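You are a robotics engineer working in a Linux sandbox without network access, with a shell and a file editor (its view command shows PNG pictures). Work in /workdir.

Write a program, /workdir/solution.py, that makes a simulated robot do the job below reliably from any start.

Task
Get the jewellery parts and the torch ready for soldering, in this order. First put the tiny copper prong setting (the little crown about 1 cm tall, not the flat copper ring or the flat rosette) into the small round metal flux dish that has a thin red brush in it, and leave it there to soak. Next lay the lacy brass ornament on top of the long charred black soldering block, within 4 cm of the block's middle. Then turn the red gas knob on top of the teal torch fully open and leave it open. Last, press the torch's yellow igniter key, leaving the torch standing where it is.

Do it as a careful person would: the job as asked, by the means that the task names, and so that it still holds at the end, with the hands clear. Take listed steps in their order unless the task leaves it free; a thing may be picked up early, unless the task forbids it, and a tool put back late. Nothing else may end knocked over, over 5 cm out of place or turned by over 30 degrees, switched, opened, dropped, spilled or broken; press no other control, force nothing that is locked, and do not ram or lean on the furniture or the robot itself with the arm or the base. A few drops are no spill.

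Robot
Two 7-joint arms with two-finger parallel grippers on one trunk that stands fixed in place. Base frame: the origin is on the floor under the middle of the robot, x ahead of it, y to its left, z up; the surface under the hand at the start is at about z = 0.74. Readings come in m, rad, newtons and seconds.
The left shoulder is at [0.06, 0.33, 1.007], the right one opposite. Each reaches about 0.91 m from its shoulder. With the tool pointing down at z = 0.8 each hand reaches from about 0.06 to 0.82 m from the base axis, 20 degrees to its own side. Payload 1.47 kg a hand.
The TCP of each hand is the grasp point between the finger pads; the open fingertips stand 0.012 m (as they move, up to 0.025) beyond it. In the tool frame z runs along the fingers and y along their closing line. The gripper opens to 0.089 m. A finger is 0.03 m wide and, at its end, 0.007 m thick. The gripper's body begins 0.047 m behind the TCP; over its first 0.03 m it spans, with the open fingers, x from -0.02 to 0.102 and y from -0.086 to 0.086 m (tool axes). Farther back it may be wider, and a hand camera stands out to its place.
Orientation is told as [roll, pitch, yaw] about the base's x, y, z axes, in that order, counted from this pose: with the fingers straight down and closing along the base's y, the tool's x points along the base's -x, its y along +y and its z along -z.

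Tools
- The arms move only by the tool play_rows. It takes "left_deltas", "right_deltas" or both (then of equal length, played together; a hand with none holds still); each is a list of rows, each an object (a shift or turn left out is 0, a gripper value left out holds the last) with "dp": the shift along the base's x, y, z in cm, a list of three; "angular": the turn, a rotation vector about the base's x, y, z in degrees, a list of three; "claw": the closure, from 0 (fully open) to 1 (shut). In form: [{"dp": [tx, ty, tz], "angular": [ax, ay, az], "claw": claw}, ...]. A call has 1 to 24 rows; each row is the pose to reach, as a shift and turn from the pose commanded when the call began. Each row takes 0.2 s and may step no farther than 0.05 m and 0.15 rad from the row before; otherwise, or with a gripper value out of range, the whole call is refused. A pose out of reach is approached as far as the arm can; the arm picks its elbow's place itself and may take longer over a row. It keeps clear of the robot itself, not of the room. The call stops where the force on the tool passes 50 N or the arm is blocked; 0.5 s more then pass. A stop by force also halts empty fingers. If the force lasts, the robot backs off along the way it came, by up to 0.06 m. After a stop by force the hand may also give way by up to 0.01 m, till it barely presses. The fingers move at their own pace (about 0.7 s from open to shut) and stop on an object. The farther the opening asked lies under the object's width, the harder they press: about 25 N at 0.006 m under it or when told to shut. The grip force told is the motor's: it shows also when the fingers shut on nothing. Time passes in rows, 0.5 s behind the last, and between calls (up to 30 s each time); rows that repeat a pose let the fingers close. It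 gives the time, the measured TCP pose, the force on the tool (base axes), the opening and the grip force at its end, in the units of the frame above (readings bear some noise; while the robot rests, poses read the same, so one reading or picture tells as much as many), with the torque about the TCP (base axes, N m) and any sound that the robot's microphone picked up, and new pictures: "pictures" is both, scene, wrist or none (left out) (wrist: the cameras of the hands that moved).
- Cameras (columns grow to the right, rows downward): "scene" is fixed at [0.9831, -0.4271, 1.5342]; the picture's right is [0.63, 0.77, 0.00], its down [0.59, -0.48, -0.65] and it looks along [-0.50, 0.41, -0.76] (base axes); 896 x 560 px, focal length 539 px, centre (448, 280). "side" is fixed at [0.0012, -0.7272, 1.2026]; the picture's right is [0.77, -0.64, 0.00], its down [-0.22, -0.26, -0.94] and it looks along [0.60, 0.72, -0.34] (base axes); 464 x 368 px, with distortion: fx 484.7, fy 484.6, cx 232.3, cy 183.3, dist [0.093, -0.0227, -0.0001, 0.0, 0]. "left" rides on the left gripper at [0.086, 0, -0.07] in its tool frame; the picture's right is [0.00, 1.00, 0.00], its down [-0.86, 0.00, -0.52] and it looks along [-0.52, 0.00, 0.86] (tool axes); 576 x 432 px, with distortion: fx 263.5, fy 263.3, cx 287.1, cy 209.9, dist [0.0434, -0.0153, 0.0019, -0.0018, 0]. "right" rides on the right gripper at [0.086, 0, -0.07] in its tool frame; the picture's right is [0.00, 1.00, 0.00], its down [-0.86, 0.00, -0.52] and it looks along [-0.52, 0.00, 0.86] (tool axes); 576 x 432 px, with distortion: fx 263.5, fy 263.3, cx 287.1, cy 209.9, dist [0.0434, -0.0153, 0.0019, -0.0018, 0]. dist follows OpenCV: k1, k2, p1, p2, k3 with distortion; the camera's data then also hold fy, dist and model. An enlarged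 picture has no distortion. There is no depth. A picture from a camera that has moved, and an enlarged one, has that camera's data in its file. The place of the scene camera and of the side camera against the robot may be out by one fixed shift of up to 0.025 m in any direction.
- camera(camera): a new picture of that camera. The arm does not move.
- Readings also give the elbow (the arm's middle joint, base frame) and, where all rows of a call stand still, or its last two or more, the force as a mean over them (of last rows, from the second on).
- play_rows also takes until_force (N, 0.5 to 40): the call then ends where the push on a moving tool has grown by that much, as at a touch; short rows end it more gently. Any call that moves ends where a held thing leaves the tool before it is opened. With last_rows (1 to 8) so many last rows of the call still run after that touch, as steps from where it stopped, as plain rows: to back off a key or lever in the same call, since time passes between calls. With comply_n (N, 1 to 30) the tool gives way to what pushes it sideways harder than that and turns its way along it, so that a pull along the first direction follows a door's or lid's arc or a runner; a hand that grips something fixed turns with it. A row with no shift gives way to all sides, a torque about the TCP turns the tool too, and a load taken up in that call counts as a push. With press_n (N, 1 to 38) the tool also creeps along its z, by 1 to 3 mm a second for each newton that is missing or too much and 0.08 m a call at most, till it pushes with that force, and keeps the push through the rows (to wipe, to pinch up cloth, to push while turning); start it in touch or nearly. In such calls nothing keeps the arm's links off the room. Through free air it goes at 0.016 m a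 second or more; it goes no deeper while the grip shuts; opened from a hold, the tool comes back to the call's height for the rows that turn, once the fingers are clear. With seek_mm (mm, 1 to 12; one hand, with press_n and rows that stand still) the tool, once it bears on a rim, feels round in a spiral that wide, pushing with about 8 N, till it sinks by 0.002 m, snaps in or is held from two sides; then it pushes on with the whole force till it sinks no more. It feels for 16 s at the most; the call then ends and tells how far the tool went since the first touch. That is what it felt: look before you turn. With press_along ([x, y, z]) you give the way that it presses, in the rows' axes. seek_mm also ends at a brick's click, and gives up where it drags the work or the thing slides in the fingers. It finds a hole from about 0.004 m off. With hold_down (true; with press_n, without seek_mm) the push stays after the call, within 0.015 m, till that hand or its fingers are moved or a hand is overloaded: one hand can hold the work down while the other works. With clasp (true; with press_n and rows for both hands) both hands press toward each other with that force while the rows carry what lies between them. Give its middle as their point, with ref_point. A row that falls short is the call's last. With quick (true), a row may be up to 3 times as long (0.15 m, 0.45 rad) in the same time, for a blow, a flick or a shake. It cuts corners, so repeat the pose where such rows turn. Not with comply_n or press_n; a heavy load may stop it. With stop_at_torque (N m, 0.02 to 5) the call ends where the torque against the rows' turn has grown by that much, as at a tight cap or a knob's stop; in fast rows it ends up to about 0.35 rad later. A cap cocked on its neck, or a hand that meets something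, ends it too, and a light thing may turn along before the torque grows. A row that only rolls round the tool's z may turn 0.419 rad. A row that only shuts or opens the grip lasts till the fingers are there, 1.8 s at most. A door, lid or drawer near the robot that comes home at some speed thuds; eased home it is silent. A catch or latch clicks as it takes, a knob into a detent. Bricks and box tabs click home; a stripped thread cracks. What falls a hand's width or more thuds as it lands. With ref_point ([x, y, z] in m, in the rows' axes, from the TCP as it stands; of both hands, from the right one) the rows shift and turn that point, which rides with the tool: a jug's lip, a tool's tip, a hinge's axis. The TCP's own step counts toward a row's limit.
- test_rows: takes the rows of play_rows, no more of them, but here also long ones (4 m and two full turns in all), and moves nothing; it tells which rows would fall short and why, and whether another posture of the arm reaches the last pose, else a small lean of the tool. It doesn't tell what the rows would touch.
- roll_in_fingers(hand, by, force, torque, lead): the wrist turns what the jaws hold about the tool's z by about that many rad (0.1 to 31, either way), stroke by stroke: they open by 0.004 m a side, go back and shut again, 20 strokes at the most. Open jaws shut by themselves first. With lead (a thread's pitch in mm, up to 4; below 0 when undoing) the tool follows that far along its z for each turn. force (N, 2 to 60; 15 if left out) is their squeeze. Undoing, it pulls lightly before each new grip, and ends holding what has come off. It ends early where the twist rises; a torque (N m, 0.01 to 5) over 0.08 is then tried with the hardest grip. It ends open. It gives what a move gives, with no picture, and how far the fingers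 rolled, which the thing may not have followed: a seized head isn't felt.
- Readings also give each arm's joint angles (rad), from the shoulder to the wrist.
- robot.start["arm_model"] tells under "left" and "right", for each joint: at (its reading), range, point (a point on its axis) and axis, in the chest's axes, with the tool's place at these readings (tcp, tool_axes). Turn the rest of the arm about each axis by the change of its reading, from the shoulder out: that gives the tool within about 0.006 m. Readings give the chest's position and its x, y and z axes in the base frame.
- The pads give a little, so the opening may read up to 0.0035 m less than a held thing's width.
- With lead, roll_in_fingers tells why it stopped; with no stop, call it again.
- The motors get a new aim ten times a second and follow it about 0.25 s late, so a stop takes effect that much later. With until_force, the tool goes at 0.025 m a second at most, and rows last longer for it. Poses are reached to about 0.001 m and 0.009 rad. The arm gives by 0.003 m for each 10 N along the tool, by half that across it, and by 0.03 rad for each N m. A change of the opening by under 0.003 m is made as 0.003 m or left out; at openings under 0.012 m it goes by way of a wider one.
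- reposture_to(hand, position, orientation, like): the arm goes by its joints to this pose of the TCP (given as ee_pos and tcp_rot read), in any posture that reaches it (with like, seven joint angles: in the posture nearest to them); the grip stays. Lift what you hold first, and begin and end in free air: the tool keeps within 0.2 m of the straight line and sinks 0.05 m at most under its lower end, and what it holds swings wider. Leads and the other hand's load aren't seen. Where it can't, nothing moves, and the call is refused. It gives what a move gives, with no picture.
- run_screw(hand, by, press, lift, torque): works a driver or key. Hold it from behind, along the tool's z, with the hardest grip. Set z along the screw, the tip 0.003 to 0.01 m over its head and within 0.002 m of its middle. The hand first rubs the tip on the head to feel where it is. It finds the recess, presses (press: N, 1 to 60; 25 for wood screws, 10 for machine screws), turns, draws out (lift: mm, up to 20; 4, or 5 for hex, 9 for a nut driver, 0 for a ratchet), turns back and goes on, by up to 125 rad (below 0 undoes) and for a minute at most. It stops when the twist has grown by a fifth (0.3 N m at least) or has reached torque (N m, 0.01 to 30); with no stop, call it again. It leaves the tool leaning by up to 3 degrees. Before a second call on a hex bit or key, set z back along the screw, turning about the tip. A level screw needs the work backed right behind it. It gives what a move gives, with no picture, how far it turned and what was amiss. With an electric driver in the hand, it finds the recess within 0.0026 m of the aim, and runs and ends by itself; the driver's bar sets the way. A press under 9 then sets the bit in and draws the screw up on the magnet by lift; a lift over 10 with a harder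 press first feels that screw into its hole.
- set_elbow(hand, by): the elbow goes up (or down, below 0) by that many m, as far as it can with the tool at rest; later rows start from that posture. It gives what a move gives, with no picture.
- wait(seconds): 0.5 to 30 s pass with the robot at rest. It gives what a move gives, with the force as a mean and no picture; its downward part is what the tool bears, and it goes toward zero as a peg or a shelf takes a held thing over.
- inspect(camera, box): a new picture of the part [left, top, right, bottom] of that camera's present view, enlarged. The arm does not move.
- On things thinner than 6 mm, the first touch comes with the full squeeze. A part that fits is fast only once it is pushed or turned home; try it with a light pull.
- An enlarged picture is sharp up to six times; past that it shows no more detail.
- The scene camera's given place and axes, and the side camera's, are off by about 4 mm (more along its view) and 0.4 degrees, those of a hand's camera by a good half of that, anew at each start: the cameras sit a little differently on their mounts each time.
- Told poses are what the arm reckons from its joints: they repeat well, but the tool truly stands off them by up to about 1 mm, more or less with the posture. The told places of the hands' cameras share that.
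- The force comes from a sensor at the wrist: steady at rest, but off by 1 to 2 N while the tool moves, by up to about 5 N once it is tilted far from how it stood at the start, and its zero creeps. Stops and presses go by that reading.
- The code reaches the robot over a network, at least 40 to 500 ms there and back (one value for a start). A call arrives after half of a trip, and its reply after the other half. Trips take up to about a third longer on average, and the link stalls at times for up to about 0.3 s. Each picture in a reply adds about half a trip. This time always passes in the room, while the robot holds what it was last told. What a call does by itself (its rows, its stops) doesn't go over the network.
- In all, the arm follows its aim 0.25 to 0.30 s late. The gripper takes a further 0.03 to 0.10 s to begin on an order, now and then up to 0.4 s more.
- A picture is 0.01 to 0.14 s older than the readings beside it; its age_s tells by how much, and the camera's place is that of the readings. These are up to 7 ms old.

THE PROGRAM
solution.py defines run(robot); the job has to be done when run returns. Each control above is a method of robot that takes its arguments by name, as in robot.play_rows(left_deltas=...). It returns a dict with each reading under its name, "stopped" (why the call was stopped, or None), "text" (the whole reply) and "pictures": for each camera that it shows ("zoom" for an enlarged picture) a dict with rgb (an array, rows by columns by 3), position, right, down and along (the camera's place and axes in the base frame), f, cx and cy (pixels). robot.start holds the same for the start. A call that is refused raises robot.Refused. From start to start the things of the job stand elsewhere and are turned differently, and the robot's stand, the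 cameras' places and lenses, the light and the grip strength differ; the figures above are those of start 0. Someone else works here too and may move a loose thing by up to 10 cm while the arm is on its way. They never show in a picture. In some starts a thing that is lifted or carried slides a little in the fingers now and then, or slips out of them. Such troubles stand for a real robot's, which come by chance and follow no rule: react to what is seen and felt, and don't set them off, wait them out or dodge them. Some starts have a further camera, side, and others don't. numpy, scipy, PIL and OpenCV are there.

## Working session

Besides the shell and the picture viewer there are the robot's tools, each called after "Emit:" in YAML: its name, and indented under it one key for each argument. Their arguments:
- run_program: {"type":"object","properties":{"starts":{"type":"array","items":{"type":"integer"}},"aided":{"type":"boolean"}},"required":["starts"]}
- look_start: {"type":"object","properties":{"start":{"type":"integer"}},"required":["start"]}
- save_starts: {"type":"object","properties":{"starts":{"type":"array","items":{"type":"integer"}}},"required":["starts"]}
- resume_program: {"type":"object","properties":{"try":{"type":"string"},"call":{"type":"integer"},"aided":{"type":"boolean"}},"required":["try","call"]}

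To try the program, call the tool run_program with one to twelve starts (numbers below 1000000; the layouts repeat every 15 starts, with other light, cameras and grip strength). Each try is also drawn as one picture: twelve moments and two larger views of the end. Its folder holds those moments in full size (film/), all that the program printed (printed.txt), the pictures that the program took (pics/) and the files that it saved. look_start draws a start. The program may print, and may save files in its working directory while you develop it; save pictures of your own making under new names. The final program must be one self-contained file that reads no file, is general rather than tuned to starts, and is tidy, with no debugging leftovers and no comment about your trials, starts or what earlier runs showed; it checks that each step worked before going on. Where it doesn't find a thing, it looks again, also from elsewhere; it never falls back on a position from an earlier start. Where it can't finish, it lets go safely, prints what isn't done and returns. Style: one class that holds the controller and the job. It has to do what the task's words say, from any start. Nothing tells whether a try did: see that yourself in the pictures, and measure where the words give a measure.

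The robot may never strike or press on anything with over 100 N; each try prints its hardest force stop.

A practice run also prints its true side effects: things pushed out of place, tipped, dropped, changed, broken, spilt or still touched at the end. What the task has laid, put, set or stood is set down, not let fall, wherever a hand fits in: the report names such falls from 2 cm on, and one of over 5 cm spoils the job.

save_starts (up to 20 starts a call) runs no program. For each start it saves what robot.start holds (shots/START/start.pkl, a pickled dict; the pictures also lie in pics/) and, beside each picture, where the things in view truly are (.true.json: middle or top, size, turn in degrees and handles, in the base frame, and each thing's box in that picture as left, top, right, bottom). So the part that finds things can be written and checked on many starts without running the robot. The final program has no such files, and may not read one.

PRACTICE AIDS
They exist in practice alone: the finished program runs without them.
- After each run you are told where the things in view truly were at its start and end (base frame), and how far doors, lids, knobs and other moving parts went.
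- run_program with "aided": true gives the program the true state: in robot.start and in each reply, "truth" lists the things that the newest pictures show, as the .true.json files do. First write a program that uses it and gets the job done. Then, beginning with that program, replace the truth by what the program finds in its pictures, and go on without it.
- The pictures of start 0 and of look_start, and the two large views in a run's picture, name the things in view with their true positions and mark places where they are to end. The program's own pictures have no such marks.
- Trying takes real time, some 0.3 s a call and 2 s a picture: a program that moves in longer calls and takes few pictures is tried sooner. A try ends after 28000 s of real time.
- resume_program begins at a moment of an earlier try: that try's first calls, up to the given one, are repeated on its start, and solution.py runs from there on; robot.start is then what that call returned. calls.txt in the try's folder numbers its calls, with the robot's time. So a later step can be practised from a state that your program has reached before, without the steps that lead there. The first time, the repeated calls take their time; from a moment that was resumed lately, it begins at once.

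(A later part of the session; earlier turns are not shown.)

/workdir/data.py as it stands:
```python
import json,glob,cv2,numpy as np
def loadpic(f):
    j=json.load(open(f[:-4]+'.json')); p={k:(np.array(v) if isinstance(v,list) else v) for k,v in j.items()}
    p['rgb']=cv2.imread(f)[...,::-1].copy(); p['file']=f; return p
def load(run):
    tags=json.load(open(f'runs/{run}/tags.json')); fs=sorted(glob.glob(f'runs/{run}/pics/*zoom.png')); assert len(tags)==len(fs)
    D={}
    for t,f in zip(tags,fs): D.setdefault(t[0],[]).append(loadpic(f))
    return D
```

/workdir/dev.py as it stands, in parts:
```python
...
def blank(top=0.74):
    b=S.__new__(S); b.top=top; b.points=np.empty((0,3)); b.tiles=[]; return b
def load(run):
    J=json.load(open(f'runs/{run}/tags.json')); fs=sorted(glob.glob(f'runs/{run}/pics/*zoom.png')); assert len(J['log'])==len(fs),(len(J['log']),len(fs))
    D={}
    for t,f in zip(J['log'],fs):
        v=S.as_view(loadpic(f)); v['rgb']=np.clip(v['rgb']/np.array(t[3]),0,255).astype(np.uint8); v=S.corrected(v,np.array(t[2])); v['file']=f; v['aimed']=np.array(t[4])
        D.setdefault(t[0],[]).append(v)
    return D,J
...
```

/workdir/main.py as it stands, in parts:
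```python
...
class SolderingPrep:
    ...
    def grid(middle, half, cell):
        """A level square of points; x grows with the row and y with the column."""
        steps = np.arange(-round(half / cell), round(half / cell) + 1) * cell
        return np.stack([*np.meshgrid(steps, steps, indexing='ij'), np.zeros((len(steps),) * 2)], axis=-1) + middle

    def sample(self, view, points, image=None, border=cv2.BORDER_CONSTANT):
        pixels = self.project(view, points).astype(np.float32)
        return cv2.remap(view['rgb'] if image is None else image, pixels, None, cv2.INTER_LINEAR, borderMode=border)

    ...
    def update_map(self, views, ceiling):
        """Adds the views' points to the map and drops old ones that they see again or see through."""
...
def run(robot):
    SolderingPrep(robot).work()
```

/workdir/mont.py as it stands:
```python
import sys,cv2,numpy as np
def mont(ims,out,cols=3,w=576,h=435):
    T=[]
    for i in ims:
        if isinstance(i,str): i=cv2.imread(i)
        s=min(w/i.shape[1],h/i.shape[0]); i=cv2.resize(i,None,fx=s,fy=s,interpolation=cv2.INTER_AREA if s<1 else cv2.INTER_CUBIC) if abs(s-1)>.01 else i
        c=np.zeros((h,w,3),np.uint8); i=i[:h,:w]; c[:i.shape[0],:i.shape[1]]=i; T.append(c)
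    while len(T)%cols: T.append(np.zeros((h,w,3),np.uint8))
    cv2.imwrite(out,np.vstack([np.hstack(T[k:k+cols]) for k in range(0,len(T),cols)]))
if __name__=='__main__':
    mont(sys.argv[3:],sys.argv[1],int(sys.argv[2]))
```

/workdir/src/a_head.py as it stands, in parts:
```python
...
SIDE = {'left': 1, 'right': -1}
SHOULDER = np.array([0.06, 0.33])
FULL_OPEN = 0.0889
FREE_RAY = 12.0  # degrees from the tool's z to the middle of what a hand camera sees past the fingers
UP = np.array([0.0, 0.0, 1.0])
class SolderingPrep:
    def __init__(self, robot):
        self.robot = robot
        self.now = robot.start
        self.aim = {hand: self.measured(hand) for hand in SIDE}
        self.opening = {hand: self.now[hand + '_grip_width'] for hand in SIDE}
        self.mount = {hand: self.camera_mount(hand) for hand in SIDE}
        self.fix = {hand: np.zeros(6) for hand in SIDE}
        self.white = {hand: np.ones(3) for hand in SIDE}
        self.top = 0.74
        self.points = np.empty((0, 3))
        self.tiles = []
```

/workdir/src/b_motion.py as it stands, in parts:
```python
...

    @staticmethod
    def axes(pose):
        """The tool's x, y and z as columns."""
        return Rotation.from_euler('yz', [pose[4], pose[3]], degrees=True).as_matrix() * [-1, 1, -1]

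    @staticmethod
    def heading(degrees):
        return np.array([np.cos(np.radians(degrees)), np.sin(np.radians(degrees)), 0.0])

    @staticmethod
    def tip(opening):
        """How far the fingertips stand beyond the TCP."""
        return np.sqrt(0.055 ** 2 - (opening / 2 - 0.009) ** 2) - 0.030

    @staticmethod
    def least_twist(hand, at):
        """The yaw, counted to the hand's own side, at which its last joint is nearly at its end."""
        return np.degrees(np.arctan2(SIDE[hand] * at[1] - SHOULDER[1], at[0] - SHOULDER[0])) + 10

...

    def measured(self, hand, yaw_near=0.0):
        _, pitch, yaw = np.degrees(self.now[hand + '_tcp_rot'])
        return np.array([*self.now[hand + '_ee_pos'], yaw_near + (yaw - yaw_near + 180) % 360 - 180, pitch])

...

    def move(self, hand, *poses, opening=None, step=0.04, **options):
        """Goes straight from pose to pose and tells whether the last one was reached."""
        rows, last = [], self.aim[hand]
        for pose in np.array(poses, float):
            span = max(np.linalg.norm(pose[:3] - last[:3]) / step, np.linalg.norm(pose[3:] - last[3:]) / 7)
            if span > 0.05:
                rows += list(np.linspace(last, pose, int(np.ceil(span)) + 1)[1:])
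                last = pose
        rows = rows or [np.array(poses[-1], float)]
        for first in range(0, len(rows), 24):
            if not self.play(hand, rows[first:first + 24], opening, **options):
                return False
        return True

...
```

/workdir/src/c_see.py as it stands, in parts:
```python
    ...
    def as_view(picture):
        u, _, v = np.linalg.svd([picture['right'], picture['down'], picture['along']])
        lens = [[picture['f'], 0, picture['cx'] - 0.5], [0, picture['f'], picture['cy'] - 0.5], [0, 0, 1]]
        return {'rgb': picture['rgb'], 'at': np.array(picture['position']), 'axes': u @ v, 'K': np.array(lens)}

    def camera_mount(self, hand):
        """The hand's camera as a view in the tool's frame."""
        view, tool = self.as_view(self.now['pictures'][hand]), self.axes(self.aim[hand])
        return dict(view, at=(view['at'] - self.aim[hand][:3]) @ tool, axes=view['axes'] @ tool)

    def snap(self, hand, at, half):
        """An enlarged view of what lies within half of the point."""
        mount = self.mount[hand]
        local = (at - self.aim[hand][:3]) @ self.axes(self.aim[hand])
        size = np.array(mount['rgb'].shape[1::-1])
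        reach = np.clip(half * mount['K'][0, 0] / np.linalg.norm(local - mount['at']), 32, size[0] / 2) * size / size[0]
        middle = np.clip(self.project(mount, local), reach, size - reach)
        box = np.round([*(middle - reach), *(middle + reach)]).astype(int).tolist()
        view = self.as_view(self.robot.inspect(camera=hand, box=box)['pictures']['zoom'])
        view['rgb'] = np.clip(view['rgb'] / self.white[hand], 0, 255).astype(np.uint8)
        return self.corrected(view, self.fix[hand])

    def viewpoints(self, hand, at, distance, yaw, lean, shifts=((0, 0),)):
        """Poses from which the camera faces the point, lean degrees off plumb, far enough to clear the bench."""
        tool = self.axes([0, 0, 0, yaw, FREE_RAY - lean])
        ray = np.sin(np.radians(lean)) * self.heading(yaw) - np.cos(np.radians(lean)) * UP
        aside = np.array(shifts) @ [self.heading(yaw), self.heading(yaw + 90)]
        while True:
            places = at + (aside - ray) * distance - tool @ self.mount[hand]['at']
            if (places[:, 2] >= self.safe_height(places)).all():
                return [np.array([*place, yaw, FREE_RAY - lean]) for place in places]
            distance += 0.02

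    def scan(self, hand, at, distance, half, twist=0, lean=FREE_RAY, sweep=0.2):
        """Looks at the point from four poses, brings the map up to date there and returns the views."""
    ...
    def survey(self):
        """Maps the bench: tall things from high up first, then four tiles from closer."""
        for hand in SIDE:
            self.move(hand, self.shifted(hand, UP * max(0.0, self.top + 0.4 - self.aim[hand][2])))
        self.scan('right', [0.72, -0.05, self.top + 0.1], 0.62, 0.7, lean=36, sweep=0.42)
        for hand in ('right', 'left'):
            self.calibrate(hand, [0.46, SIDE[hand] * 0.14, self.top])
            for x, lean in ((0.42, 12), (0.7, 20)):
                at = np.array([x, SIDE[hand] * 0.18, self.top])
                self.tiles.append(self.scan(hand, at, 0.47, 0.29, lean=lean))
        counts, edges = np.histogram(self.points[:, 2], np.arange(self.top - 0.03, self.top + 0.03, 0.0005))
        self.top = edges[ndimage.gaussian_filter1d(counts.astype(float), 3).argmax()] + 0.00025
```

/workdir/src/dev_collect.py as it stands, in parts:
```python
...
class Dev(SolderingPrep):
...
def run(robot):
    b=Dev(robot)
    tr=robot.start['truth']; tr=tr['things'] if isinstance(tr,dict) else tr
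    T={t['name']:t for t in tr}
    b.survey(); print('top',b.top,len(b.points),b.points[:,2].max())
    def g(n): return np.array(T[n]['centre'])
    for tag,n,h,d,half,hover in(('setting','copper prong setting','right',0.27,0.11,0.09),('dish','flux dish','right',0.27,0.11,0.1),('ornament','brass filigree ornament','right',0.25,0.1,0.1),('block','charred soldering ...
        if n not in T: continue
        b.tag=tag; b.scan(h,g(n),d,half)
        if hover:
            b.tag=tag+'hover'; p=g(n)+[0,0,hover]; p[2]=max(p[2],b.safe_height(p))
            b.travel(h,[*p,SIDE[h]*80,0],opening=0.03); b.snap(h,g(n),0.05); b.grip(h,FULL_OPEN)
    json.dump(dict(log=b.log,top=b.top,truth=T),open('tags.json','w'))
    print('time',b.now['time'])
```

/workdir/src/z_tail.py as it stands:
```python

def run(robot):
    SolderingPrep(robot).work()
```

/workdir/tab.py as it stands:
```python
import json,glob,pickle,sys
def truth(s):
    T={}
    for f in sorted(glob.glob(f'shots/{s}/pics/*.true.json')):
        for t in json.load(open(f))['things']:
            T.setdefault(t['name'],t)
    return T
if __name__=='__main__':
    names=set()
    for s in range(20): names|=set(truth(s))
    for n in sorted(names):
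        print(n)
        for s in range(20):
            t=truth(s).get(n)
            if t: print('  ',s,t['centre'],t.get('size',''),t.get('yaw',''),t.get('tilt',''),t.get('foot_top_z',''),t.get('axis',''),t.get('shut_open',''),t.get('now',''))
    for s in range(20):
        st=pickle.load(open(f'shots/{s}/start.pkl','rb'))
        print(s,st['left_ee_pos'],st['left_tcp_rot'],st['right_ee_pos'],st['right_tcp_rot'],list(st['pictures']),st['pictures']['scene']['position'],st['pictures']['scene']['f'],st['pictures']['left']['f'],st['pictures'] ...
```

View /workdir/v/a.png

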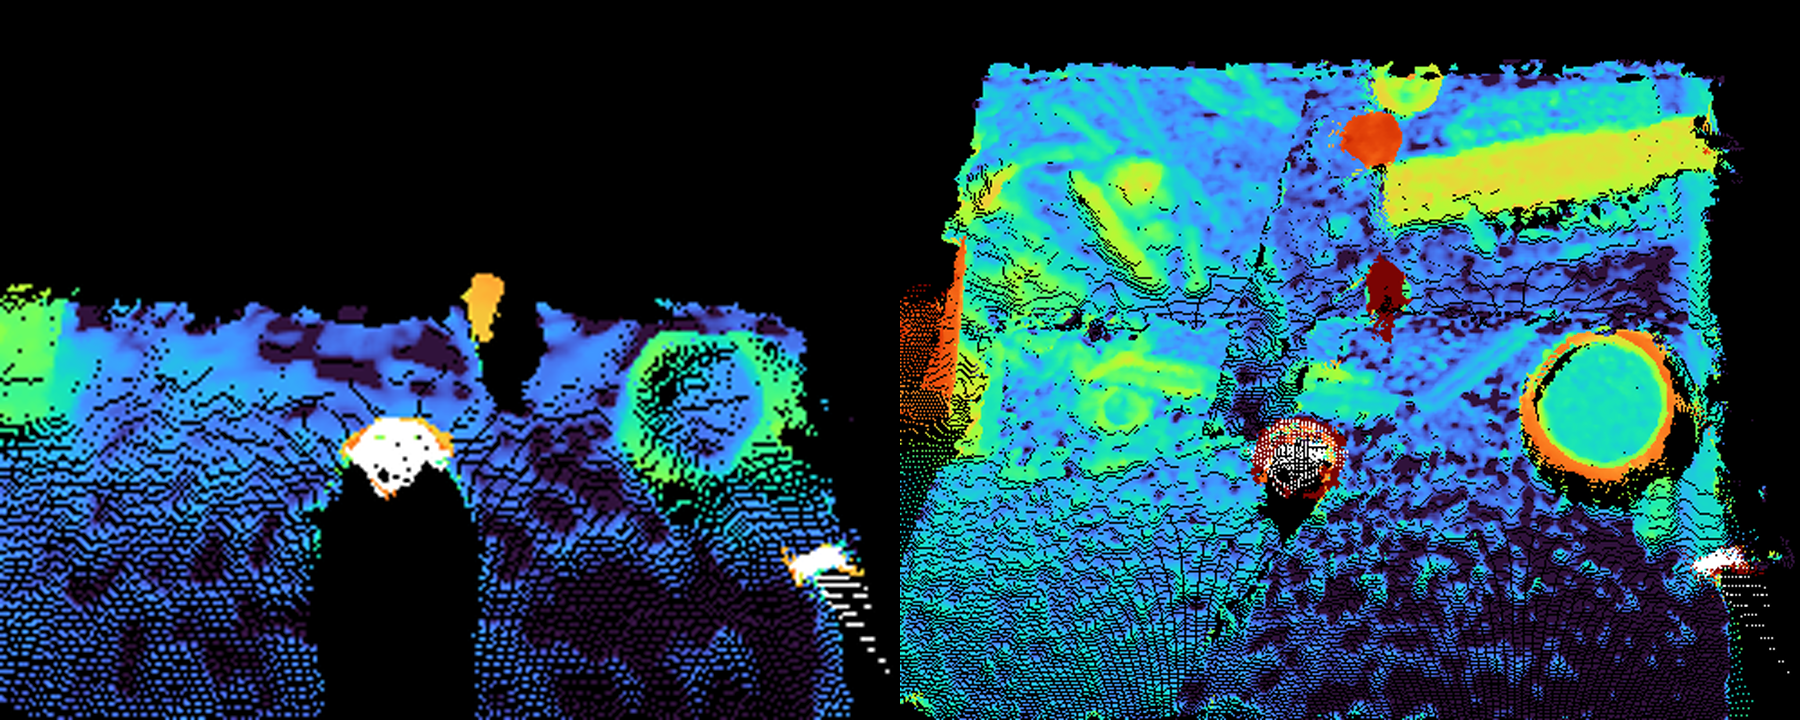

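View /workdir/v/b.png

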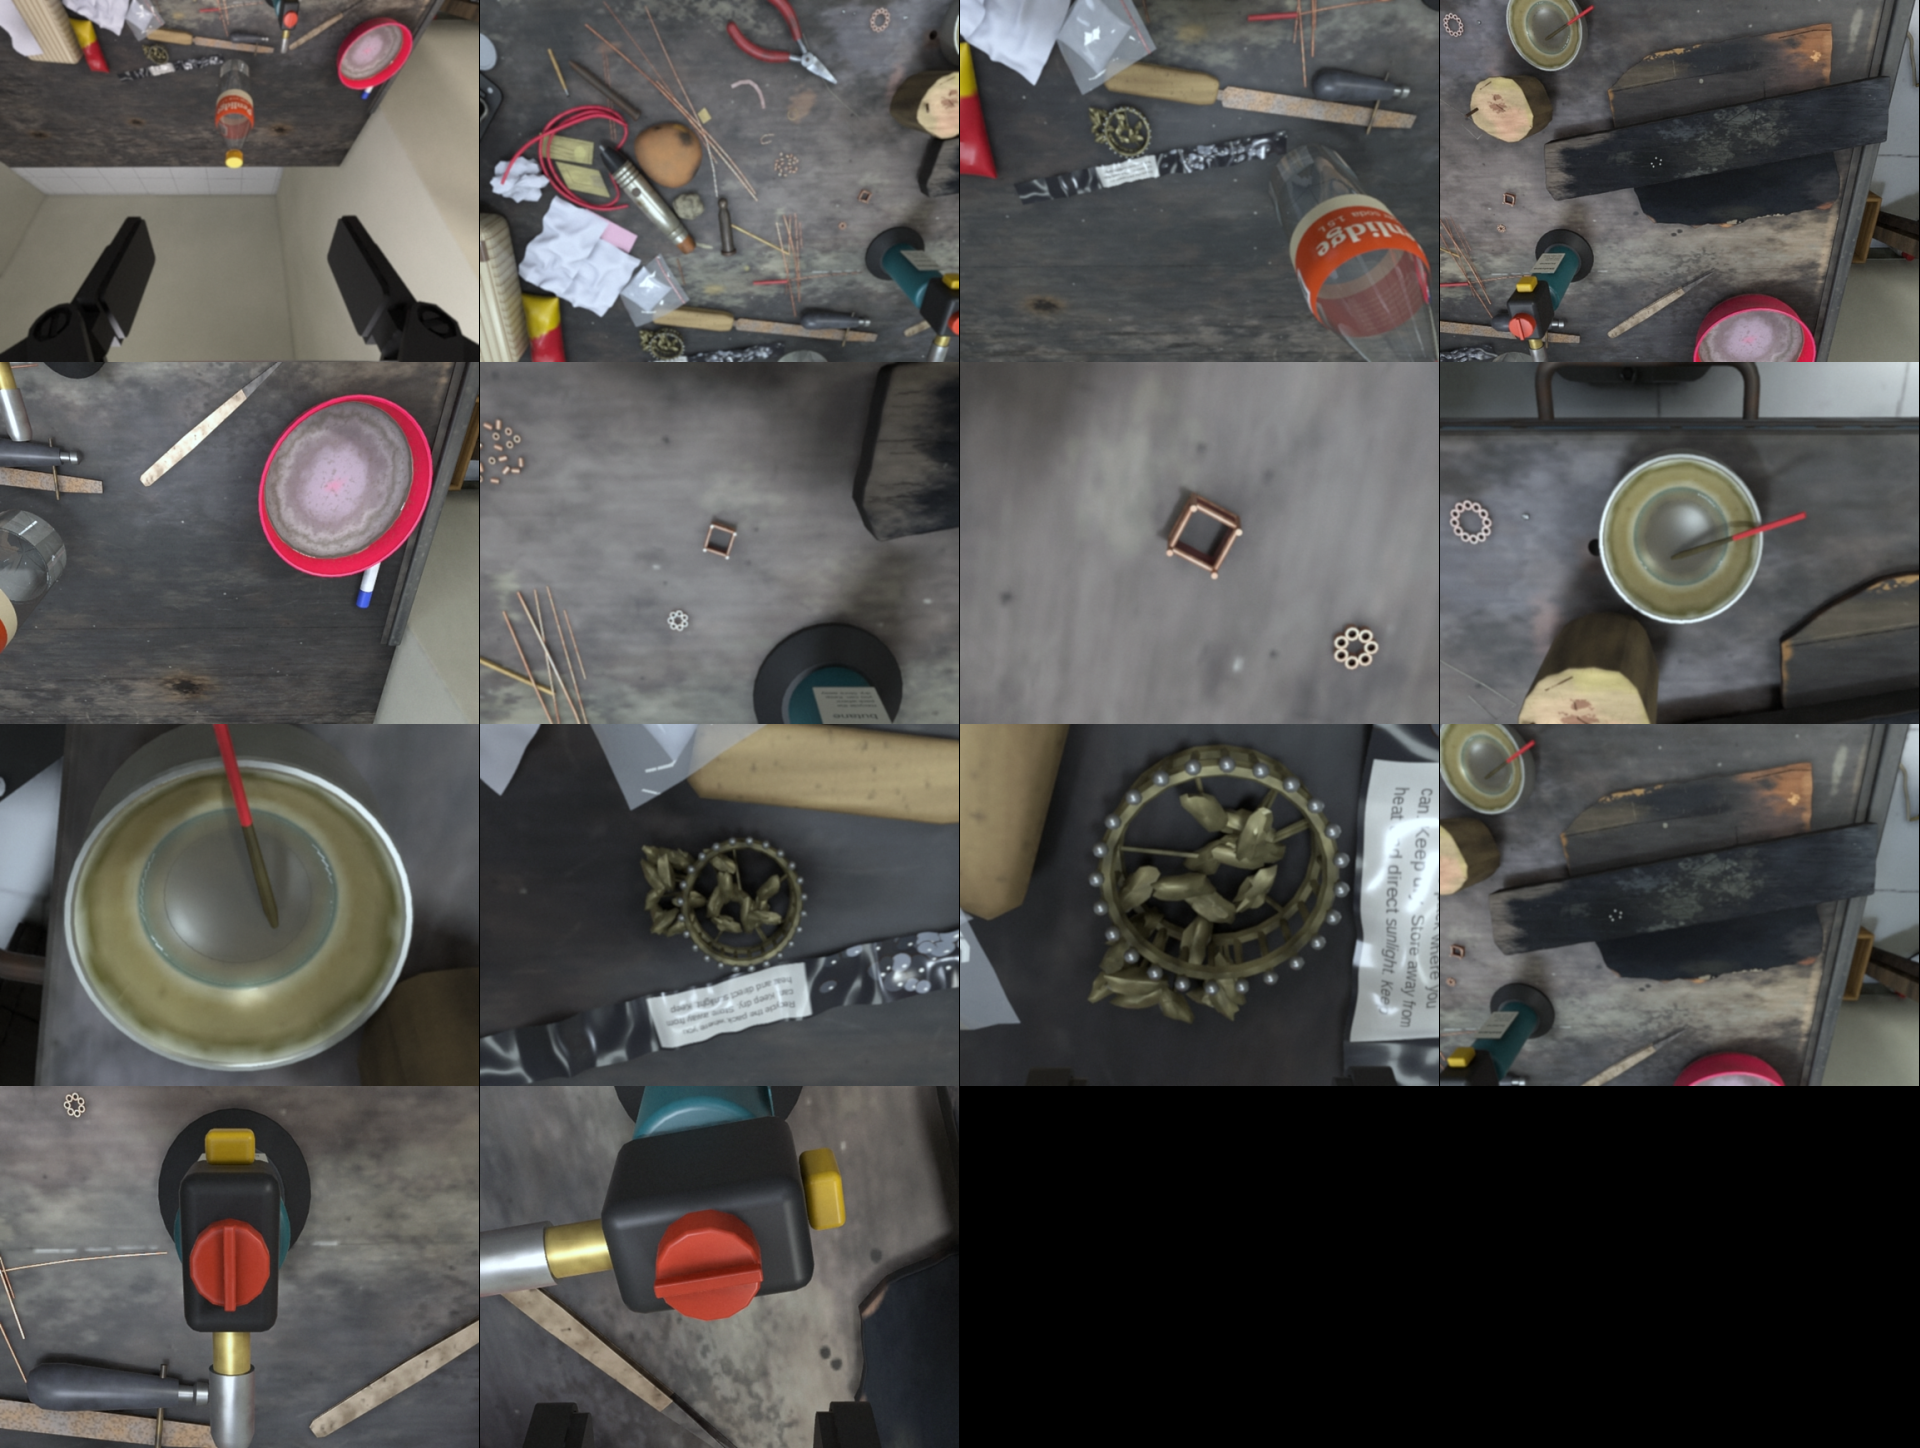

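```bash
cd /workdir && python3 - <<'E'
import re
s=open('src/b_motion.py').read()
a=s.index("    @staticmethod\n    def axes"); b=s.index("    @staticmethod\n    def heading")
s=s[:a]+'''    @staticmethod
    def upright(yaw, pitch=0.0):
        """The tool's x, y and z as columns."""
        return Rotation.from_euler('yz', [pitch, yaw], degrees=True).as_matrix() * [-1, 1, -1]

    def axes(self, hand, pose):
        """The tool's axes at a pose, leant away from the shoulder as far as the arm needs to reach it."""
        tool = self.upright(*pose[3:])
        out = pose[:3] - SHOULDER * [1, SIDE[hand], 1]
        leans = np.radians(np.arange(-60, 60, 0.1))
        wrist = np.hypot(np.hypot(*out[:2]) - 0.247 * np.sin(leans) - 0.076 * np.cos(leans),
                         out[2] + 0.247 * np.cos(leans) - 0.076 * np.sin(leans))
        out = np.array([*out[:2], 0]) / np.hypot(*out[:2])
        extra = leans[np.maximum(wrist, 0.638).argmin()] - np.arcsin(tool[:, 2] @ out)
        return Rotation.from_rotvec(max(0.0, extra) * np.cross(out, UP)).as_matrix() @ tool

'''+s[b:]
s=s.replace("SIDE[hand] * at[1] - SHOULDER[1], at[0]","SIDE[hand] * at[1] - SHOULDER[1], at[0]")
a=s.index("    def measured"); b=s.index("    def move(")
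s=s[:a]+'''    def measured(self, hand):
        turn = Rotation.from_euler('xyz', self.now[hand + '_tcp_rot']).as_matrix()
        return np.array(self.now[hand + '_ee_pos']), turn * [-1, 1, -1]

    def width(self, hand):
        return self.now[hand + '_grip_width']

    def play(self, hand, poses, opening=None, **options):
        """Plays one row for each pose and tells whether the last one was reached."""
        poses = np.array([self.aim[hand], *poses])
        tools = np.array([self.tool[hand]] + [self.axes(hand, pose) for pose in poses[1:]])
        turns = Rotation.from_matrix(tools @ tools[0].T).as_rotvec(degrees=True)
        claw = {} if opening is None else {'claw': float(np.clip(1 - opening / FULL_OPEN, 0, 1))}
        rows = [{'dp': (100 * (pose - poses[0])[:3]).tolist(), 'angular': turn.tolist(), **claw}
                for pose, turn in zip(poses[1:], turns[1:])]
        self.now = self.robot.play_rows(**{hand + '_deltas': rows}, **options)
        at, tool = self.measured(hand)
        apart, askew = np.linalg.norm(poses[:, :3] - at, axis=1), Rotation.from_matrix(tools @ tool.T).magnitude()
        reached = not self.now['stopped'] and apart[-1] < 0.006 and askew[-1] < 0.05
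        row = -1 if reached else np.argmin(apart + 0.1 * askew)
        self.aim[hand] = np.array([*((poses[row, :3] + at) / 2 if reached else at), *poses[row, 3:]])
        self.tool[hand] = tools[row] if askew[row] < 0.02 else tool
        return reached

'''+s[b:]
s=s.replace('''            span = max(np.linalg.norm(pose[:3] - last[:3]) / step, np.linalg.norm(pose[3:] - last[3:]) / 7)
''','''            lean = Rotation.from_matrix(self.axes(hand, pose) @ self.upright(*pose[3:]).T).magnitude()
''' if False else '''            span = max(np.linalg.norm(pose[:3] - last[:3]) / step, np.linalg.norm(pose[3:] - last[3:]) / 6)
''')
s=s.replace("step=0.04","step=0.03")
open('src/b_motion.py','w').write(s)
s=open('src/a_head.py').read()
s=s.replace("SHOULDER = np.array([0.06, 0.33])","SHOULDER = np.array([0.06, 0.33, 1.007])")
s=s.replace('''        self.aim = {hand: self.measured(hand) for hand in SIDE}
        self.opening = {hand: self.now[hand + '_grip_width'] for hand in SIDE}
''','''        self.aim = {hand: np.array([*self.now[hand + '_ee_pos'], *np.degrees(self.now[hand + '_tcp_rot'])[:0:-1]])
                    for hand in SIDE}
        self.tool = {hand: self.measured(hand)[1] for hand in SIDE}
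''')
open('src/a_head.py','w').write(s)
s=open('src/c_see.py').read()
s=s.replace("self.as_view(self.now['pictures'][hand]), self.axes(self.aim[hand])","self.as_view(self.now['pictures'][hand]), self.tool[hand]")
s=s.replace("@ self.axes(self.aim[hand])","@ self.tool[hand]")
s=s.replace("tool = self.axes([0, 0, 0, yaw, FREE_RAY - lean])","tool = self.upright(yaw, FREE_RAY - lean)")
s=s.replace("[0.72, -0.05, self.top + 0.1], 0.62, 0.7, lean=36","[0.68, -0.08, self.top + 0.1], 0.6, 0.7, lean=36")
s=s.replace("((0.42, 12), (0.7, 20))","((0.36, 12), (0.64, 20))")
open('src/c_see.py','w').write(s)
s=open('src/dev_collect.py').read()
s=s.replace("b.scan(h,g(n),d,half)","b.scan(h,g(n),d,half,lean=20 if tag in('ornament','block') else 12)").replace("'right',0.38,0.24,0","'right',0.33,0.22,0")
open('src/dev_collect.py','w').write(s)
E
cat src/a_head.py src/b_motion.py src/c_see.py src/dev_collect.py > solution.py && python3 -c "
import solution
from tab import *
n=set()
for s in range(20): n|=set(truth(s))
print(sorted(n))"
```

```text
['bent copper strip', 'brass filigree ornament', 'brass rod', 'brass square', 'bright copper wire', 'broken black tile', 'butane torch', 'chain nose pliers', 'chain nose pliers handle', 'charred soldering block', 'clay crucible', 'copper halo ring', 'copper prong setting', 'dapping punch', 'fine copper wire', 'flux brush', 'flux dish', 'jump ring', 'lid', 'pumice stone', 'rotary handpiece', 'round wooden block', 'rusty chasing punch', 'soldering tweezers', 'soldering tweezers leaf', 'sooted clay tile', 'steel binding wire', 'thick copper wire', 'tiny copper rosette', 'torch gas knob', 'torch igniter key']
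```

Emit:
run_program:
  starts: [19,21,22,23,25,29]
  aided: true

```text
start 19: the program ran to its end; ended at 174 s after 114 calls; force stops 0; side effects: none; picture: runs/010_start19/film.png
truly, at the start (base frame, m): copper prong setting middle [0.404, 0.005, 0.744], turned -123.0 degrees; flux dish middle [0.39, 0.064, 0.755], turned -90.0 degrees; brass filigree ornament middle [0.753, -0.26, 0.749], turned -98.0 degrees; charred soldering block middle [0.486, 0.218, 0.761], turned -90.0 degrees; torch gas knob middle [0.62, 0.04, 0.901], turned to 0.0 degrees (shut 0.0, open 120.0); torch igniter key middle [0.593, 0.04, 0.871], slid to -0.0 (shut 0.0, open 0.005); clay crucible middle [0.505, -0.232, 0.754], turned -98.0 degrees; bright copper wire middle [0.462, -0.214, 0.742], turned -90.0 degrees; fine copper wire middle [0.442, -0.233, 0.74], turned -90.0 degrees; chain nose pliers middle [0.412, -0.116, 0.745], turned -90.0 degrees; thick copper wire middle [0.472, -0.219, 0.741], turned -90.0 degrees; brass square middle [0.466, -0.194, 0.74], turned -90.0 degrees; bent copper strip middle [0.446, -0.149, 0.74], turned -90.0 degrees; rusty chasing punch middle [0.444, -0.292, 0.746], turned -90.0 degrees; bright copper wire middle [0.491, -0.189, 0.741], turned -90.0 degrees; chain nose pliers handle middle [0.384, -0.117, 0.745], turned to 0.0 degrees (shut 0.0, open 35.0)
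truly, at the end (base frame, m): copper prong setting middle [0.404, 0.005, 0.744], turned -123.0 degrees; flux dish middle [0.39, 0.064, 0.755], turned -90.0 degrees; brass filigree ornament middle [0.753, -0.26, 0.749], turned -98.0 degrees; charred soldering block middle [0.486, 0.218, 0.761], turned -90.0 degrees; torch gas knob middle [0.62, 0.04, 0.901], turned to 0.0 degrees (shut 0.0, open 120.0); torch igniter key middle [0.593, 0.04, 0.871], slid to -0.0 (shut 0.0, open 0.005); butane torch middle [0.635, 0.04, 0.818], turned -90.0 degrees; lid middle [0.812, -0.057, 1.053], turned -90.0 degrees; water bottle middle [0.812, -0.057, 0.899], turned -90.0 degrees; tiny copper rosette middle [0.585, -0.031, 0.741], turned -90.0 degrees; black pin vice middle [0.73, -0.021, 0.752], turned -90.0 degrees; round wooden block middle [0.453, 0.025, 0.781], turned -90.0 degrees; fine copper wire middle [0.62, -0.081, 0.741], turned -90.0 degrees; thick copper wire middle [0.631, -0.087, 0.742], turned -90.0 degrees; soldering tweezers leaf middle [0.702, 0.143, 0.745], turned to -0.0 degrees (shut 0.0, open 2.0); fine copper wire middle [0.626, -0.093, 0.742], turned -90.0 degrees
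truly, parts that move: torch gas knob turns from 0 (shut) to 120 (open) degrees: 0 at the start, 0 to 0 on the way, 0 at the end; torch igniter key slides from 0 (shut) to 5 (open) mm: -0 at the start, -0 to -0 on the way, -0 at the end; chain nose pliers handle turns from 0 (shut) to 35 (open) degrees: 0 at the start, 0 to 0 on the way, 0 at the end; soldering tweezers leaf turns from 0 (shut) to 2 (open) degrees: -0 at the start, -0 to -0 on the way, -0 at the end; blue lined tool drawer slides from 0 (shut) to 330 (open) mm: 0 at the start, 0 to 0 on the way, 0 at the end
right [-0.0003 -0.0006 -0.0002  0.0001  0.0004  0.0002] [0.957 1.001 1.043]
left [ 0.004  -0.0007 -0.0002 -0.0006 -0.0032 -0.0009] [1.003 0.988 1.01 ]
top 0.7407499999999966 136505 1.158057478067353
time 173.4

start 21: the program ran to its end; ended at 176 s after 114 calls; force stops 0; side effects: none; picture: runs/010_start21/film.png
truly, at the start (base frame, m): copper prong setting middle [0.455, -0.002, 0.744], turned -34.0 degrees; flux dish middle [0.339, 0.064, 0.755], turned -90.0 degrees; brass filigree ornament middle [0.703, -0.26, 0.749], turned -98.0 degrees; charred soldering block middle [0.436, 0.218, 0.761], turned -90.0 degrees; torch gas knob middle [0.57, 0.04, 0.901], turned to 0.0 degrees (shut 0.0, open 120.0); torch igniter key middle [0.543, 0.04, 0.871], slid to -0.0 (shut 0.0, open 0.005); flux brush middle [0.337, 0.086, 0.768], turned -91.0 degrees; round wooden block middle [0.403, 0.025, 0.781], turned -90.0 degrees; sooted clay tile middle [0.389, 0.224, 0.744], turned -90.0 degrees; chain nose pliers middle [0.362, -0.116, 0.745], turned -90.0 degrees; chain nose pliers handle middle [0.334, -0.117, 0.745], turned to 0.0 degrees (shut 0.0, open 35.0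); bent copper strip middle [0.397, -0.149, 0.74], turned -90.0 degrees; butane torch middle [0.585, 0.04, 0.818], turned -90.0 degrees; bright copper wire middle [0.412, -0.214, 0.742], turned -90.0 degrees; clay crucible middle [0.455, -0.232, 0.754], turned -98.0 degrees; brass square middle [0.416, -0.194, 0.74], turned -90.0 degrees
truly, at the end (base frame, m): copper prong setting middle [0.455, -0.002, 0.744], turned -34.0 degrees; flux dish middle [0.339, 0.064, 0.755], turned -90.0 degrees; brass filigree ornament middle [0.703, -0.26, 0.749], turned -98.0 degrees; charred soldering block middle [0.436, 0.218, 0.761], turned -90.0 degrees; torch gas knob middle [0.57, 0.04, 0.901], turned to 0.0 degrees (shut 0.0, open 120.0); torch igniter key middle [0.543, 0.04, 0.871], slid to -0.0 (shut 0.0, open 0.005); butane torch middle [0.585, 0.04, 0.818], turned -90.0 degrees; lid middle [0.762, -0.057, 1.053], turned -90.0 degrees; water bottle middle [0.762, -0.057, 0.899], turned -90.0 degrees; tiny copper rosette middle [0.535, -0.031, 0.741], turned -90.0 degrees; black pin vice middle [0.68, -0.021, 0.752], turned -90.0 degrees; round wooden block middle [0.403, 0.025, 0.781], turned -90.0 degrees; fine copper wire middle [0.57, -0.081, 0.741], turned -90.0 degrees; thick copper wire middle [0.581, -0.087, 0.742], turned -90.0 degrees; soldering tweezers leaf middle [0.652, 0.143, 0.745], turned to -0.0 degrees (shut 0.0, open 2.0); fine copper wire middle [0.576, -0.092, 0.742], turned -90.0 degrees
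truly, parts that move: torch gas knob turns from 0 (shut) to 120 (open) degrees: 0 at the start, 0 to 0 on the way, 0 at the end; torch igniter key slides from 0 (shut) to 5 (open) mm: -0 at the start, -0 to -0 on the way, -0 at the end; chain nose pliers handle turns from 0 (shut) to 35 (open) degrees: 0 at the start, 0 to 0 on the way, 0 at the end; soldering tweezers leaf turns from 0 (shut) to 2 (open) degrees: -0 at the start, -0 to -0 on the way, -0 at the end; blue lined tool drawer slides from 0 (shut) to 330 (open) mm: 0 at the start, 0 to 0 on the way, 0 at the end
right [-0.0008  0.0013  0.0005  0.0016  0.0024  0.0014] [1.067 0.984 0.952]
left [-0.0009 -0.0014 -0.0005  0.001   0.0013 -0.0001] [1.042 0.988 0.972]
top 0.737249999999997 152102 1.1579749184519377
time 175.4

start 22: the program ran to its end; ended at 173 s after 115 calls; force stops 0; side effects: none; picture: runs/010_start22/film.png
truly, at the start (base frame, m): copper prong setting middle [0.313, -0.094, 0.744], turned 132.0 degrees; flux dish middle [0.34, 0.064, 0.755], turned -90.0 degrees; brass filigree ornament middle [0.703, -0.26, 0.749], turned -98.0 degrees; charred soldering block middle [0.436, 0.218, 0.761], turned -90.0 degrees; torch gas knob middle [0.57, 0.04, 0.901], turned to 0.0 degrees (shut 0.0, open 120.0); torch igniter key middle [0.543, 0.04, 0.871], slid to -0.0 (shut 0.0, open 0.005); clay crucible middle [0.455, -0.232, 0.754], turned -98.0 degrees; butane torch middle [0.585, 0.04, 0.818], turned -90.0 degrees; flux brush middle [0.337, 0.086, 0.768], turned -91.0 degrees; bright copper wire middle [0.441, -0.189, 0.741], turned -90.0 degrees; bright copper wire middle [0.412, -0.214, 0.742], turned -90.0 degrees; brass square middle [0.416, -0.194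, 0.74], turned -90.0 degrees; round wooden block middle [0.403, 0.025, 0.781], turned -90.0 degrees; thick copper wire middle [0.422, -0.219, 0.741], turned -90.0 degrees; bent copper strip middle [0.396, -0.149, 0.74], turned -90.0 degrees; fine copper wire middle [0.392, -0.233, 0.74], turned -90.0 degrees
truly, at the end (base frame, m): copper prong setting middle [0.313, -0.094, 0.744], turned 132.0 degrees; flux dish middle [0.34, 0.064, 0.755], turned -90.0 degrees; brass filigree ornament middle [0.703, -0.26, 0.749], turned -98.0 degrees; charred soldering block middle [0.436, 0.218, 0.761], turned -90.0 degrees; torch gas knob middle [0.57, 0.04, 0.901], turned to 0.0 degrees (shut 0.0, open 120.0); torch igniter key middle [0.543, 0.04, 0.871], slid to -0.0 (shut 0.0, open 0.005); butane torch middle [0.585, 0.04, 0.818], turned -90.0 degrees; lid middle [0.762, -0.057, 1.053], turned -90.0 degrees; water bottle middle [0.762, -0.057, 0.899], turned -90.0 degrees; tiny copper rosette middle [0.535, -0.031, 0.741], turned -90.0 degrees; black pin vice middle [0.68, -0.021, 0.752], turned -90.0 degrees; round wooden block middle [0.403, 0.025, 0.781], turned -90.0 degrees; fine copper wire middle [0.57, -0.081, 0.741], turned -90.0 degrees; thick copper wire middle [0.581, -0.087, 0.742], turned -90.0 degrees; soldering tweezers leaf middle [0.652, 0.143, 0.745], turned to -0.0 degrees (shut 0.0, open 2.0); fine copper wire middle [0.576, -0.092, 0.742], turned -90.0 degrees
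truly, parts that move: torch gas knob turns from 0 (shut) to 120 (open) degrees: 0 at the start, 0 to 0 on the way, 0 at the end; torch igniter key slides from 0 (shut) to 5 (open) mm: -0 at the start, -0 to -0 on the way, -0 at the end; chain nose pliers handle turns from 0 (shut) to 35 (open) degrees: 0 at the start, 0 to 0 on the way, 0 at the end; soldering tweezers leaf turns from 0 (shut) to 2 (open) degrees: -0 at the start, -0 to -0 on the way, -0 at the end; blue lined tool drawer slides from 0 (shut) to 330 (open) mm: 0 at the start, 0 to 0 on the way, 0 at the end
right [-0.0003 -0.0006 -0.0003 -0.     -0.0003 -0.0003] [1.058 0.986 0.959]
left [-0.0017  0.0024  0.0008  0.002   0.0013  0.0003] [1.051 0.991 0.961]
top 0.7397499999999967 151779 1.1566738265396228
time 172.4

start 23: the program ran to its end; ended at 166 s after 114 calls; force stops 0; side effects: none; picture: runs/010_start23/film.png
truly, at the start (base frame, m): copper prong setting middle [0.571, -0.035, 0.744], turned -85.0 degrees; flux dish middle [0.389, 0.064, 0.755], turned -90.0 degrees; brass filigree ornament middle [0.753, -0.26, 0.749], turned -98.0 degrees; charred soldering block middle [0.486, 0.218, 0.761], turned -90.0 degrees; torch gas knob middle [0.62, 0.04, 0.901], turned to 0.0 degrees (shut 0.0, open 120.0); torch igniter key middle [0.593, 0.04, 0.871], slid to -0.0 (shut 0.0, open 0.005); flux brush middle [0.387, 0.086, 0.768], turned -91.0 degrees; chain nose pliers handle middle [0.384, -0.117, 0.745], turned to 0.0 degrees (shut 0.0, open 35.0); chain nose pliers middle [0.412, -0.116, 0.745], turned -90.0 degrees; sooted clay tile middle [0.439, 0.224, 0.744], turned -90.0 degrees; bent copper strip middle [0.447, -0.149, 0.74], turned -90.0 degrees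; bright copper wire middle [0.462, -0.214, 0.742], turned -90.0 degrees; fine copper wire middle [0.442, -0.233, 0.74], turned -90.0 degrees; brass square middle [0.466, -0.194, 0.74], turned -90.0 degrees; round wooden block middle [0.453, 0.025, 0.781], turned -90.0 degrees; thick copper wire middle [0.472, -0.219, 0.741], turned -90.0 degrees
truly, at the end (base frame, m): copper prong setting middle [0.571, -0.035, 0.744], turned -85.0 degrees; flux dish middle [0.389, 0.064, 0.755], turned -90.0 degrees; brass filigree ornament middle [0.753, -0.26, 0.749], turned -98.0 degrees; charred soldering block middle [0.486, 0.218, 0.761], turned -90.0 degrees; torch gas knob middle [0.62, 0.04, 0.901], turned to 0.0 degrees (shut 0.0, open 120.0); torch igniter key middle [0.593, 0.04, 0.871], slid to -0.0 (shut 0.0, open 0.005); butane torch middle [0.635, 0.04, 0.818], turned -90.0 degrees; lid middle [0.812, -0.057, 1.053], turned -90.0 degrees; water bottle middle [0.812, -0.057, 0.899], turned -90.0 degrees; tiny copper rosette middle [0.585, -0.031, 0.741], turned -90.0 degrees; black pin vice middle [0.73, -0.021, 0.752], turned -90.0 degrees; round wooden block middle [0.453, 0.025, 0.781], turned -90.0 degrees; fine copper wire middle [0.62, -0.081, 0.741], turned -90.0 degrees; thick copper wire middle [0.631, -0.087, 0.742], turned -90.0 degrees; soldering tweezers leaf middle [0.702, 0.143, 0.745], turned to -0.0 degrees (shut 0.0, open 2.0); fine copper wire middle [0.626, -0.092, 0.742], turned -90.0 degrees
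truly, parts that move: torch gas knob turns from 0 (shut) to 120 (open) degrees: 0 at the start, 0 to 0 on the way, 0 at the end; torch igniter key slides from 0 (shut) to 5 (open) mm: -0 at the start, -0 to -0 on the way, -0 at the end; chain nose pliers handle turns from 0 (shut) to 35 (open) degrees: 0 at the start, 0 to 0 on the way, 0 at the end; soldering tweezers leaf turns from 0 (shut) to 2 (open) degrees: -0 at the start, -0 to -0 on the way, -0 at the end; blue lined tool drawer slides from 0 (shut) to 330 (open) mm: 0 at the start, 0 to 0 on the way, 0 at the end
right [-0.0002 -0.002  -0.0007 -0.0008  0.002   0.0014] [1.086 0.976 0.944]
left [ 0.0006  0.0001  0.     -0.0011 -0.0006  0.0001] [1.02 0.99 0.99]
top 0.7382499999999969 136900 1.1583956117459304
time 166.0

start 25: the program ran to its end; ended at 180 s after 114 calls; force stops 0; side effects: none; picture: runs/010_start25/film.png
truly, at the start (base frame, m): copper prong setting middle [0.316, 0.045, 0.744], turned 152.0 degrees; flux dish middle [0.34, 0.114, 0.755], turned -90.0 degrees; brass filigree ornament middle [0.703, -0.21, 0.749], turned -98.0 degrees; charred soldering block middle [0.436, 0.268, 0.761], turned -90.0 degrees; torch gas knob middle [0.57, 0.09, 0.901], turned to 0.0 degrees (shut 0.0, open 120.0); torch igniter key middle [0.543, 0.09, 0.871], slid to -0.0 (shut 0.0, open 0.005); sooted clay tile middle [0.389, 0.274, 0.744], turned -90.0 degrees; flux brush middle [0.337, 0.136, 0.768], turned -91.0 degrees; broken black tile middle [0.487, 0.298, 0.744], turned -90.0 degrees; round wooden block middle [0.403, 0.075, 0.781], turned -90.0 degrees; chain nose pliers middle [0.362, -0.066, 0.745], turned -90.0 degrees; clay crucible middle [0.455,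 -0.182, 0.754], turned -98.0 degrees; bright copper wire middle [0.412, -0.164, 0.742], turned -90.0 degrees; bent copper strip middle [0.397, -0.099, 0.74], turned -90.0 degrees; chain nose pliers handle middle [0.334, -0.067, 0.745], turned to 0.0 degrees (shut 0.0, open 35.0); brass square middle [0.416, -0.144, 0.74], turned -90.0 degrees
truly, at the end (base frame, m): copper prong setting middle [0.316, 0.045, 0.744], turned 152.0 degrees; flux dish middle [0.34, 0.114, 0.755], turned -90.0 degrees; brass filigree ornament middle [0.703, -0.21, 0.749], turned -98.0 degrees; charred soldering block middle [0.436, 0.268, 0.761], turned -90.0 degrees; torch gas knob middle [0.57, 0.09, 0.901], turned to 0.0 degrees (shut 0.0, open 120.0); torch igniter key middle [0.543, 0.09, 0.871], slid to -0.0 (shut 0.0, open 0.005); butane torch middle [0.585, 0.09, 0.818], turned -90.0 degrees; lid middle [0.762, -0.007, 1.053], turned -90.0 degrees; water bottle middle [0.762, -0.007, 0.899], turned -90.0 degrees; tiny copper rosette middle [0.535, 0.019, 0.741], turned -90.0 degrees; black pin vice middle [0.68, 0.029, 0.752], turned -90.0 degrees; round wooden block middle [0.403, 0.075, 0.781], turned -90.0 degrees; fine copper wire middle [0.57, -0.031, 0.741], turned -90.0 degrees; thick copper wire middle [0.581, -0.037, 0.742], turned -90.0 degrees; soldering tweezers leaf middle [0.652, 0.193, 0.745], turned to -0.0 degrees (shut 0.0, open 2.0); fine copper wire middle [0.576, -0.042, 0.742], turned -90.0 degrees
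truly, parts that move: torch gas knob turns from 0 (shut) to 120 (open) degrees: 0 at the start, 0 to 0 on the way, 0 at the end; torch igniter key slides from 0 (shut) to 5 (open) mm: -0 at the start, -0 to -0 on the way, -0 at the end; chain nose pliers handle turns from 0 (shut) to 35 (open) degrees: 0 at the start, 0 to 0 on the way, 0 at the end; soldering tweezers leaf turns from 0 (shut) to 2 (open) degrees: -0 at the start, -0 to -0 on the way, -0 at the end; blue lined tool drawer slides from 0 (shut) to 330 (open) mm: 0 at the start, 0 to 0 on the way, 0 at the end
right [-0.0002 -0.0025 -0.0008 -0.0009 -0.0008 -0.0007] [1.042 0.976 0.983]
left [ 0.0005  0.0005  0.0002 -0.0019  0.0007  0.0014] [1.07  0.984 0.951]
top 0.7412499999999965 157231 1.1572406041125112
time 179.6

start 29: the program ran to its end; ended at 143 s after 114 calls; force stops 0; side effects: none; picture: runs/010_start29/film.png
truly, at the start (base frame, m): copper prong setting middle [0.362, -0.252, 0.744], turned 16.0 degrees; flux dish middle [0.389, 0.014, 0.755], turned -90.0 degrees; brass filigree ornament middle [0.753, -0.31, 0.749], turned -98.0 degrees; charred soldering block middle [0.486, 0.168, 0.761], turned -90.0 degrees; torch gas knob middle [0.62, -0.01, 0.901], turned to 0.0 degrees (shut 0.0, open 120.0); torch igniter key middle [0.593, -0.01, 0.871], slid to -0.0 (shut 0.0, open 0.005); flux brush middle [0.387, 0.036, 0.768], turned -91.0 degrees; round wooden block middle [0.453, -0.025, 0.781], turned -90.0 degrees; sooted clay tile middle [0.439, 0.174, 0.744], turned -90.0 degrees; butane torch middle [0.635, -0.01, 0.818], turned -90.0 degrees; copper halo ring middle [0.385, -0.078, 0.741], turned -90.0 degrees; chain nose pliers handle middle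 [0.384, -0.167, 0.745], turned to 0.0 degrees (shut 0.0, open 35.0); steel binding wire middle [0.44, -0.11, 0.74], turned -90.0 degrees; chain nose pliers middle [0.412, -0.166, 0.745], turned -90.0 degrees; broken black tile middle [0.537, 0.198, 0.744], turned -90.0 degrees; bent copper strip middle [0.446, -0.199, 0.74], turned -90.0 degrees
truly, at the end (base frame, m): copper prong setting middle [0.362, -0.252, 0.744], turned 16.0 degrees; flux dish middle [0.389, 0.014, 0.755], turned -90.0 degrees; brass filigree ornament middle [0.753, -0.31, 0.749], turned -98.0 degrees; charred soldering block middle [0.486, 0.168, 0.761], turned -90.0 degrees; torch gas knob middle [0.62, -0.01, 0.901], turned to 0.0 degrees (shut 0.0, open 120.0); torch igniter key middle [0.593, -0.01, 0.871], slid to -0.0 (shut 0.0, open 0.005); butane torch middle [0.635, -0.01, 0.818], turned -90.0 degrees; lid middle [0.812, -0.107, 1.053], turned -90.0 degrees; water bottle middle [0.812, -0.107, 0.899], turned -90.0 degrees; tiny copper rosette middle [0.585, -0.081, 0.741], turned -90.0 degrees; black pin vice middle [0.73, -0.071, 0.752], turned -90.0 degrees; round wooden block middle [0.453, -0.025, 0.781], turned -90.0 degrees; fine copper wire middle [0.62, -0.131, 0.741], turned -90.0 degrees; thick copper wire middle [0.631, -0.137, 0.742], turned -90.0 degrees; soldering tweezers leaf middle [0.702, 0.093, 0.745], turned to -0.0 degrees (shut 0.0, open 2.0); thick copper wire middle [0.649, -0.142, 0.742], turned -90.0 degrees
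truly, parts that move: torch gas knob turns from 0 (shut) to 120 (open) degrees: 0 at the start, 0 to 0 on the way, 0 at the end; torch igniter key slides from 0 (shut) to 5 (open) mm: -0 at the start, -0 to -0 on the way, -0 at the end; chain nose pliers handle turns from 0 (shut) to 35 (open) degrees: 0 at the start, 0 to 0 on the way, 0 at the end; soldering tweezers leaf turns from 0 (shut) to 2 (open) degrees: -0 at the start, -0 to -0 on the way, -0 at the end; blue lined tool drawer slides from 0 (shut) to 330 (open) mm: 0 at the start, 0 to 0 on the way, 0 at the end
right [ 0.0013 -0.0012 -0.0004  0.0001 -0.0006  0.0001] [0.991 0.986 1.023]
left [ 0.0015 -0.0002 -0.0001 -0.0001 -0.0014 -0.0002] [1.    0.981 1.015]
top 0.7402499999999966 134881 1.1588048635352584
time 143.1
```

```bash
cd /workdir && cat >> dev.py <<'E'
RUNS=['009_start16']+['010_start%d'%s for s in(19,21,22,23,25,29)]
from tab import truth as _t
def tru(run,name):
    s=int(run.split('start')[1])%15; return _t(s).get(name) or _t(s+15)[name]
def surveyed(run):
    D,J=load(run); b=blank()
    for t in D:
        if t.startswith('survey'):
            b.update_map(D[t],min(.74+(0.42 if t=='survey0' else 0.2),D[t][0]['at'][2]-.1))
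            if t!='survey0': b.tiles.append(D[t])
    b.top=J['top']; return b,D
E
python3 - <<'E'
from dev import *
ims=[]
b=blank()
for r in RUNS:
    D,J=load(r)
    row=[]
    for n,t,z in(('brass filigree ornament','survey11',0.756),('brass filigree ornament','ornament',0.756),('brass filigree ornament','ornamenthover',0.756),('flux dish','survey18',0.77),('flux dish','dish',0.77),('flux dish','dishhover',0.77),('torch gas knob','torch',0.905)):
        c=np.array(tru(r,n)['centre']); c[2]=z
        v=D[t][0]; im=b.sample(v,b.grid(c,0.05,0.0004)); row.append(im[...,::-1].copy())
    ims+=row
mont(ims,'v/a.png',7,251,251)
E
```

```text
(no output)
```

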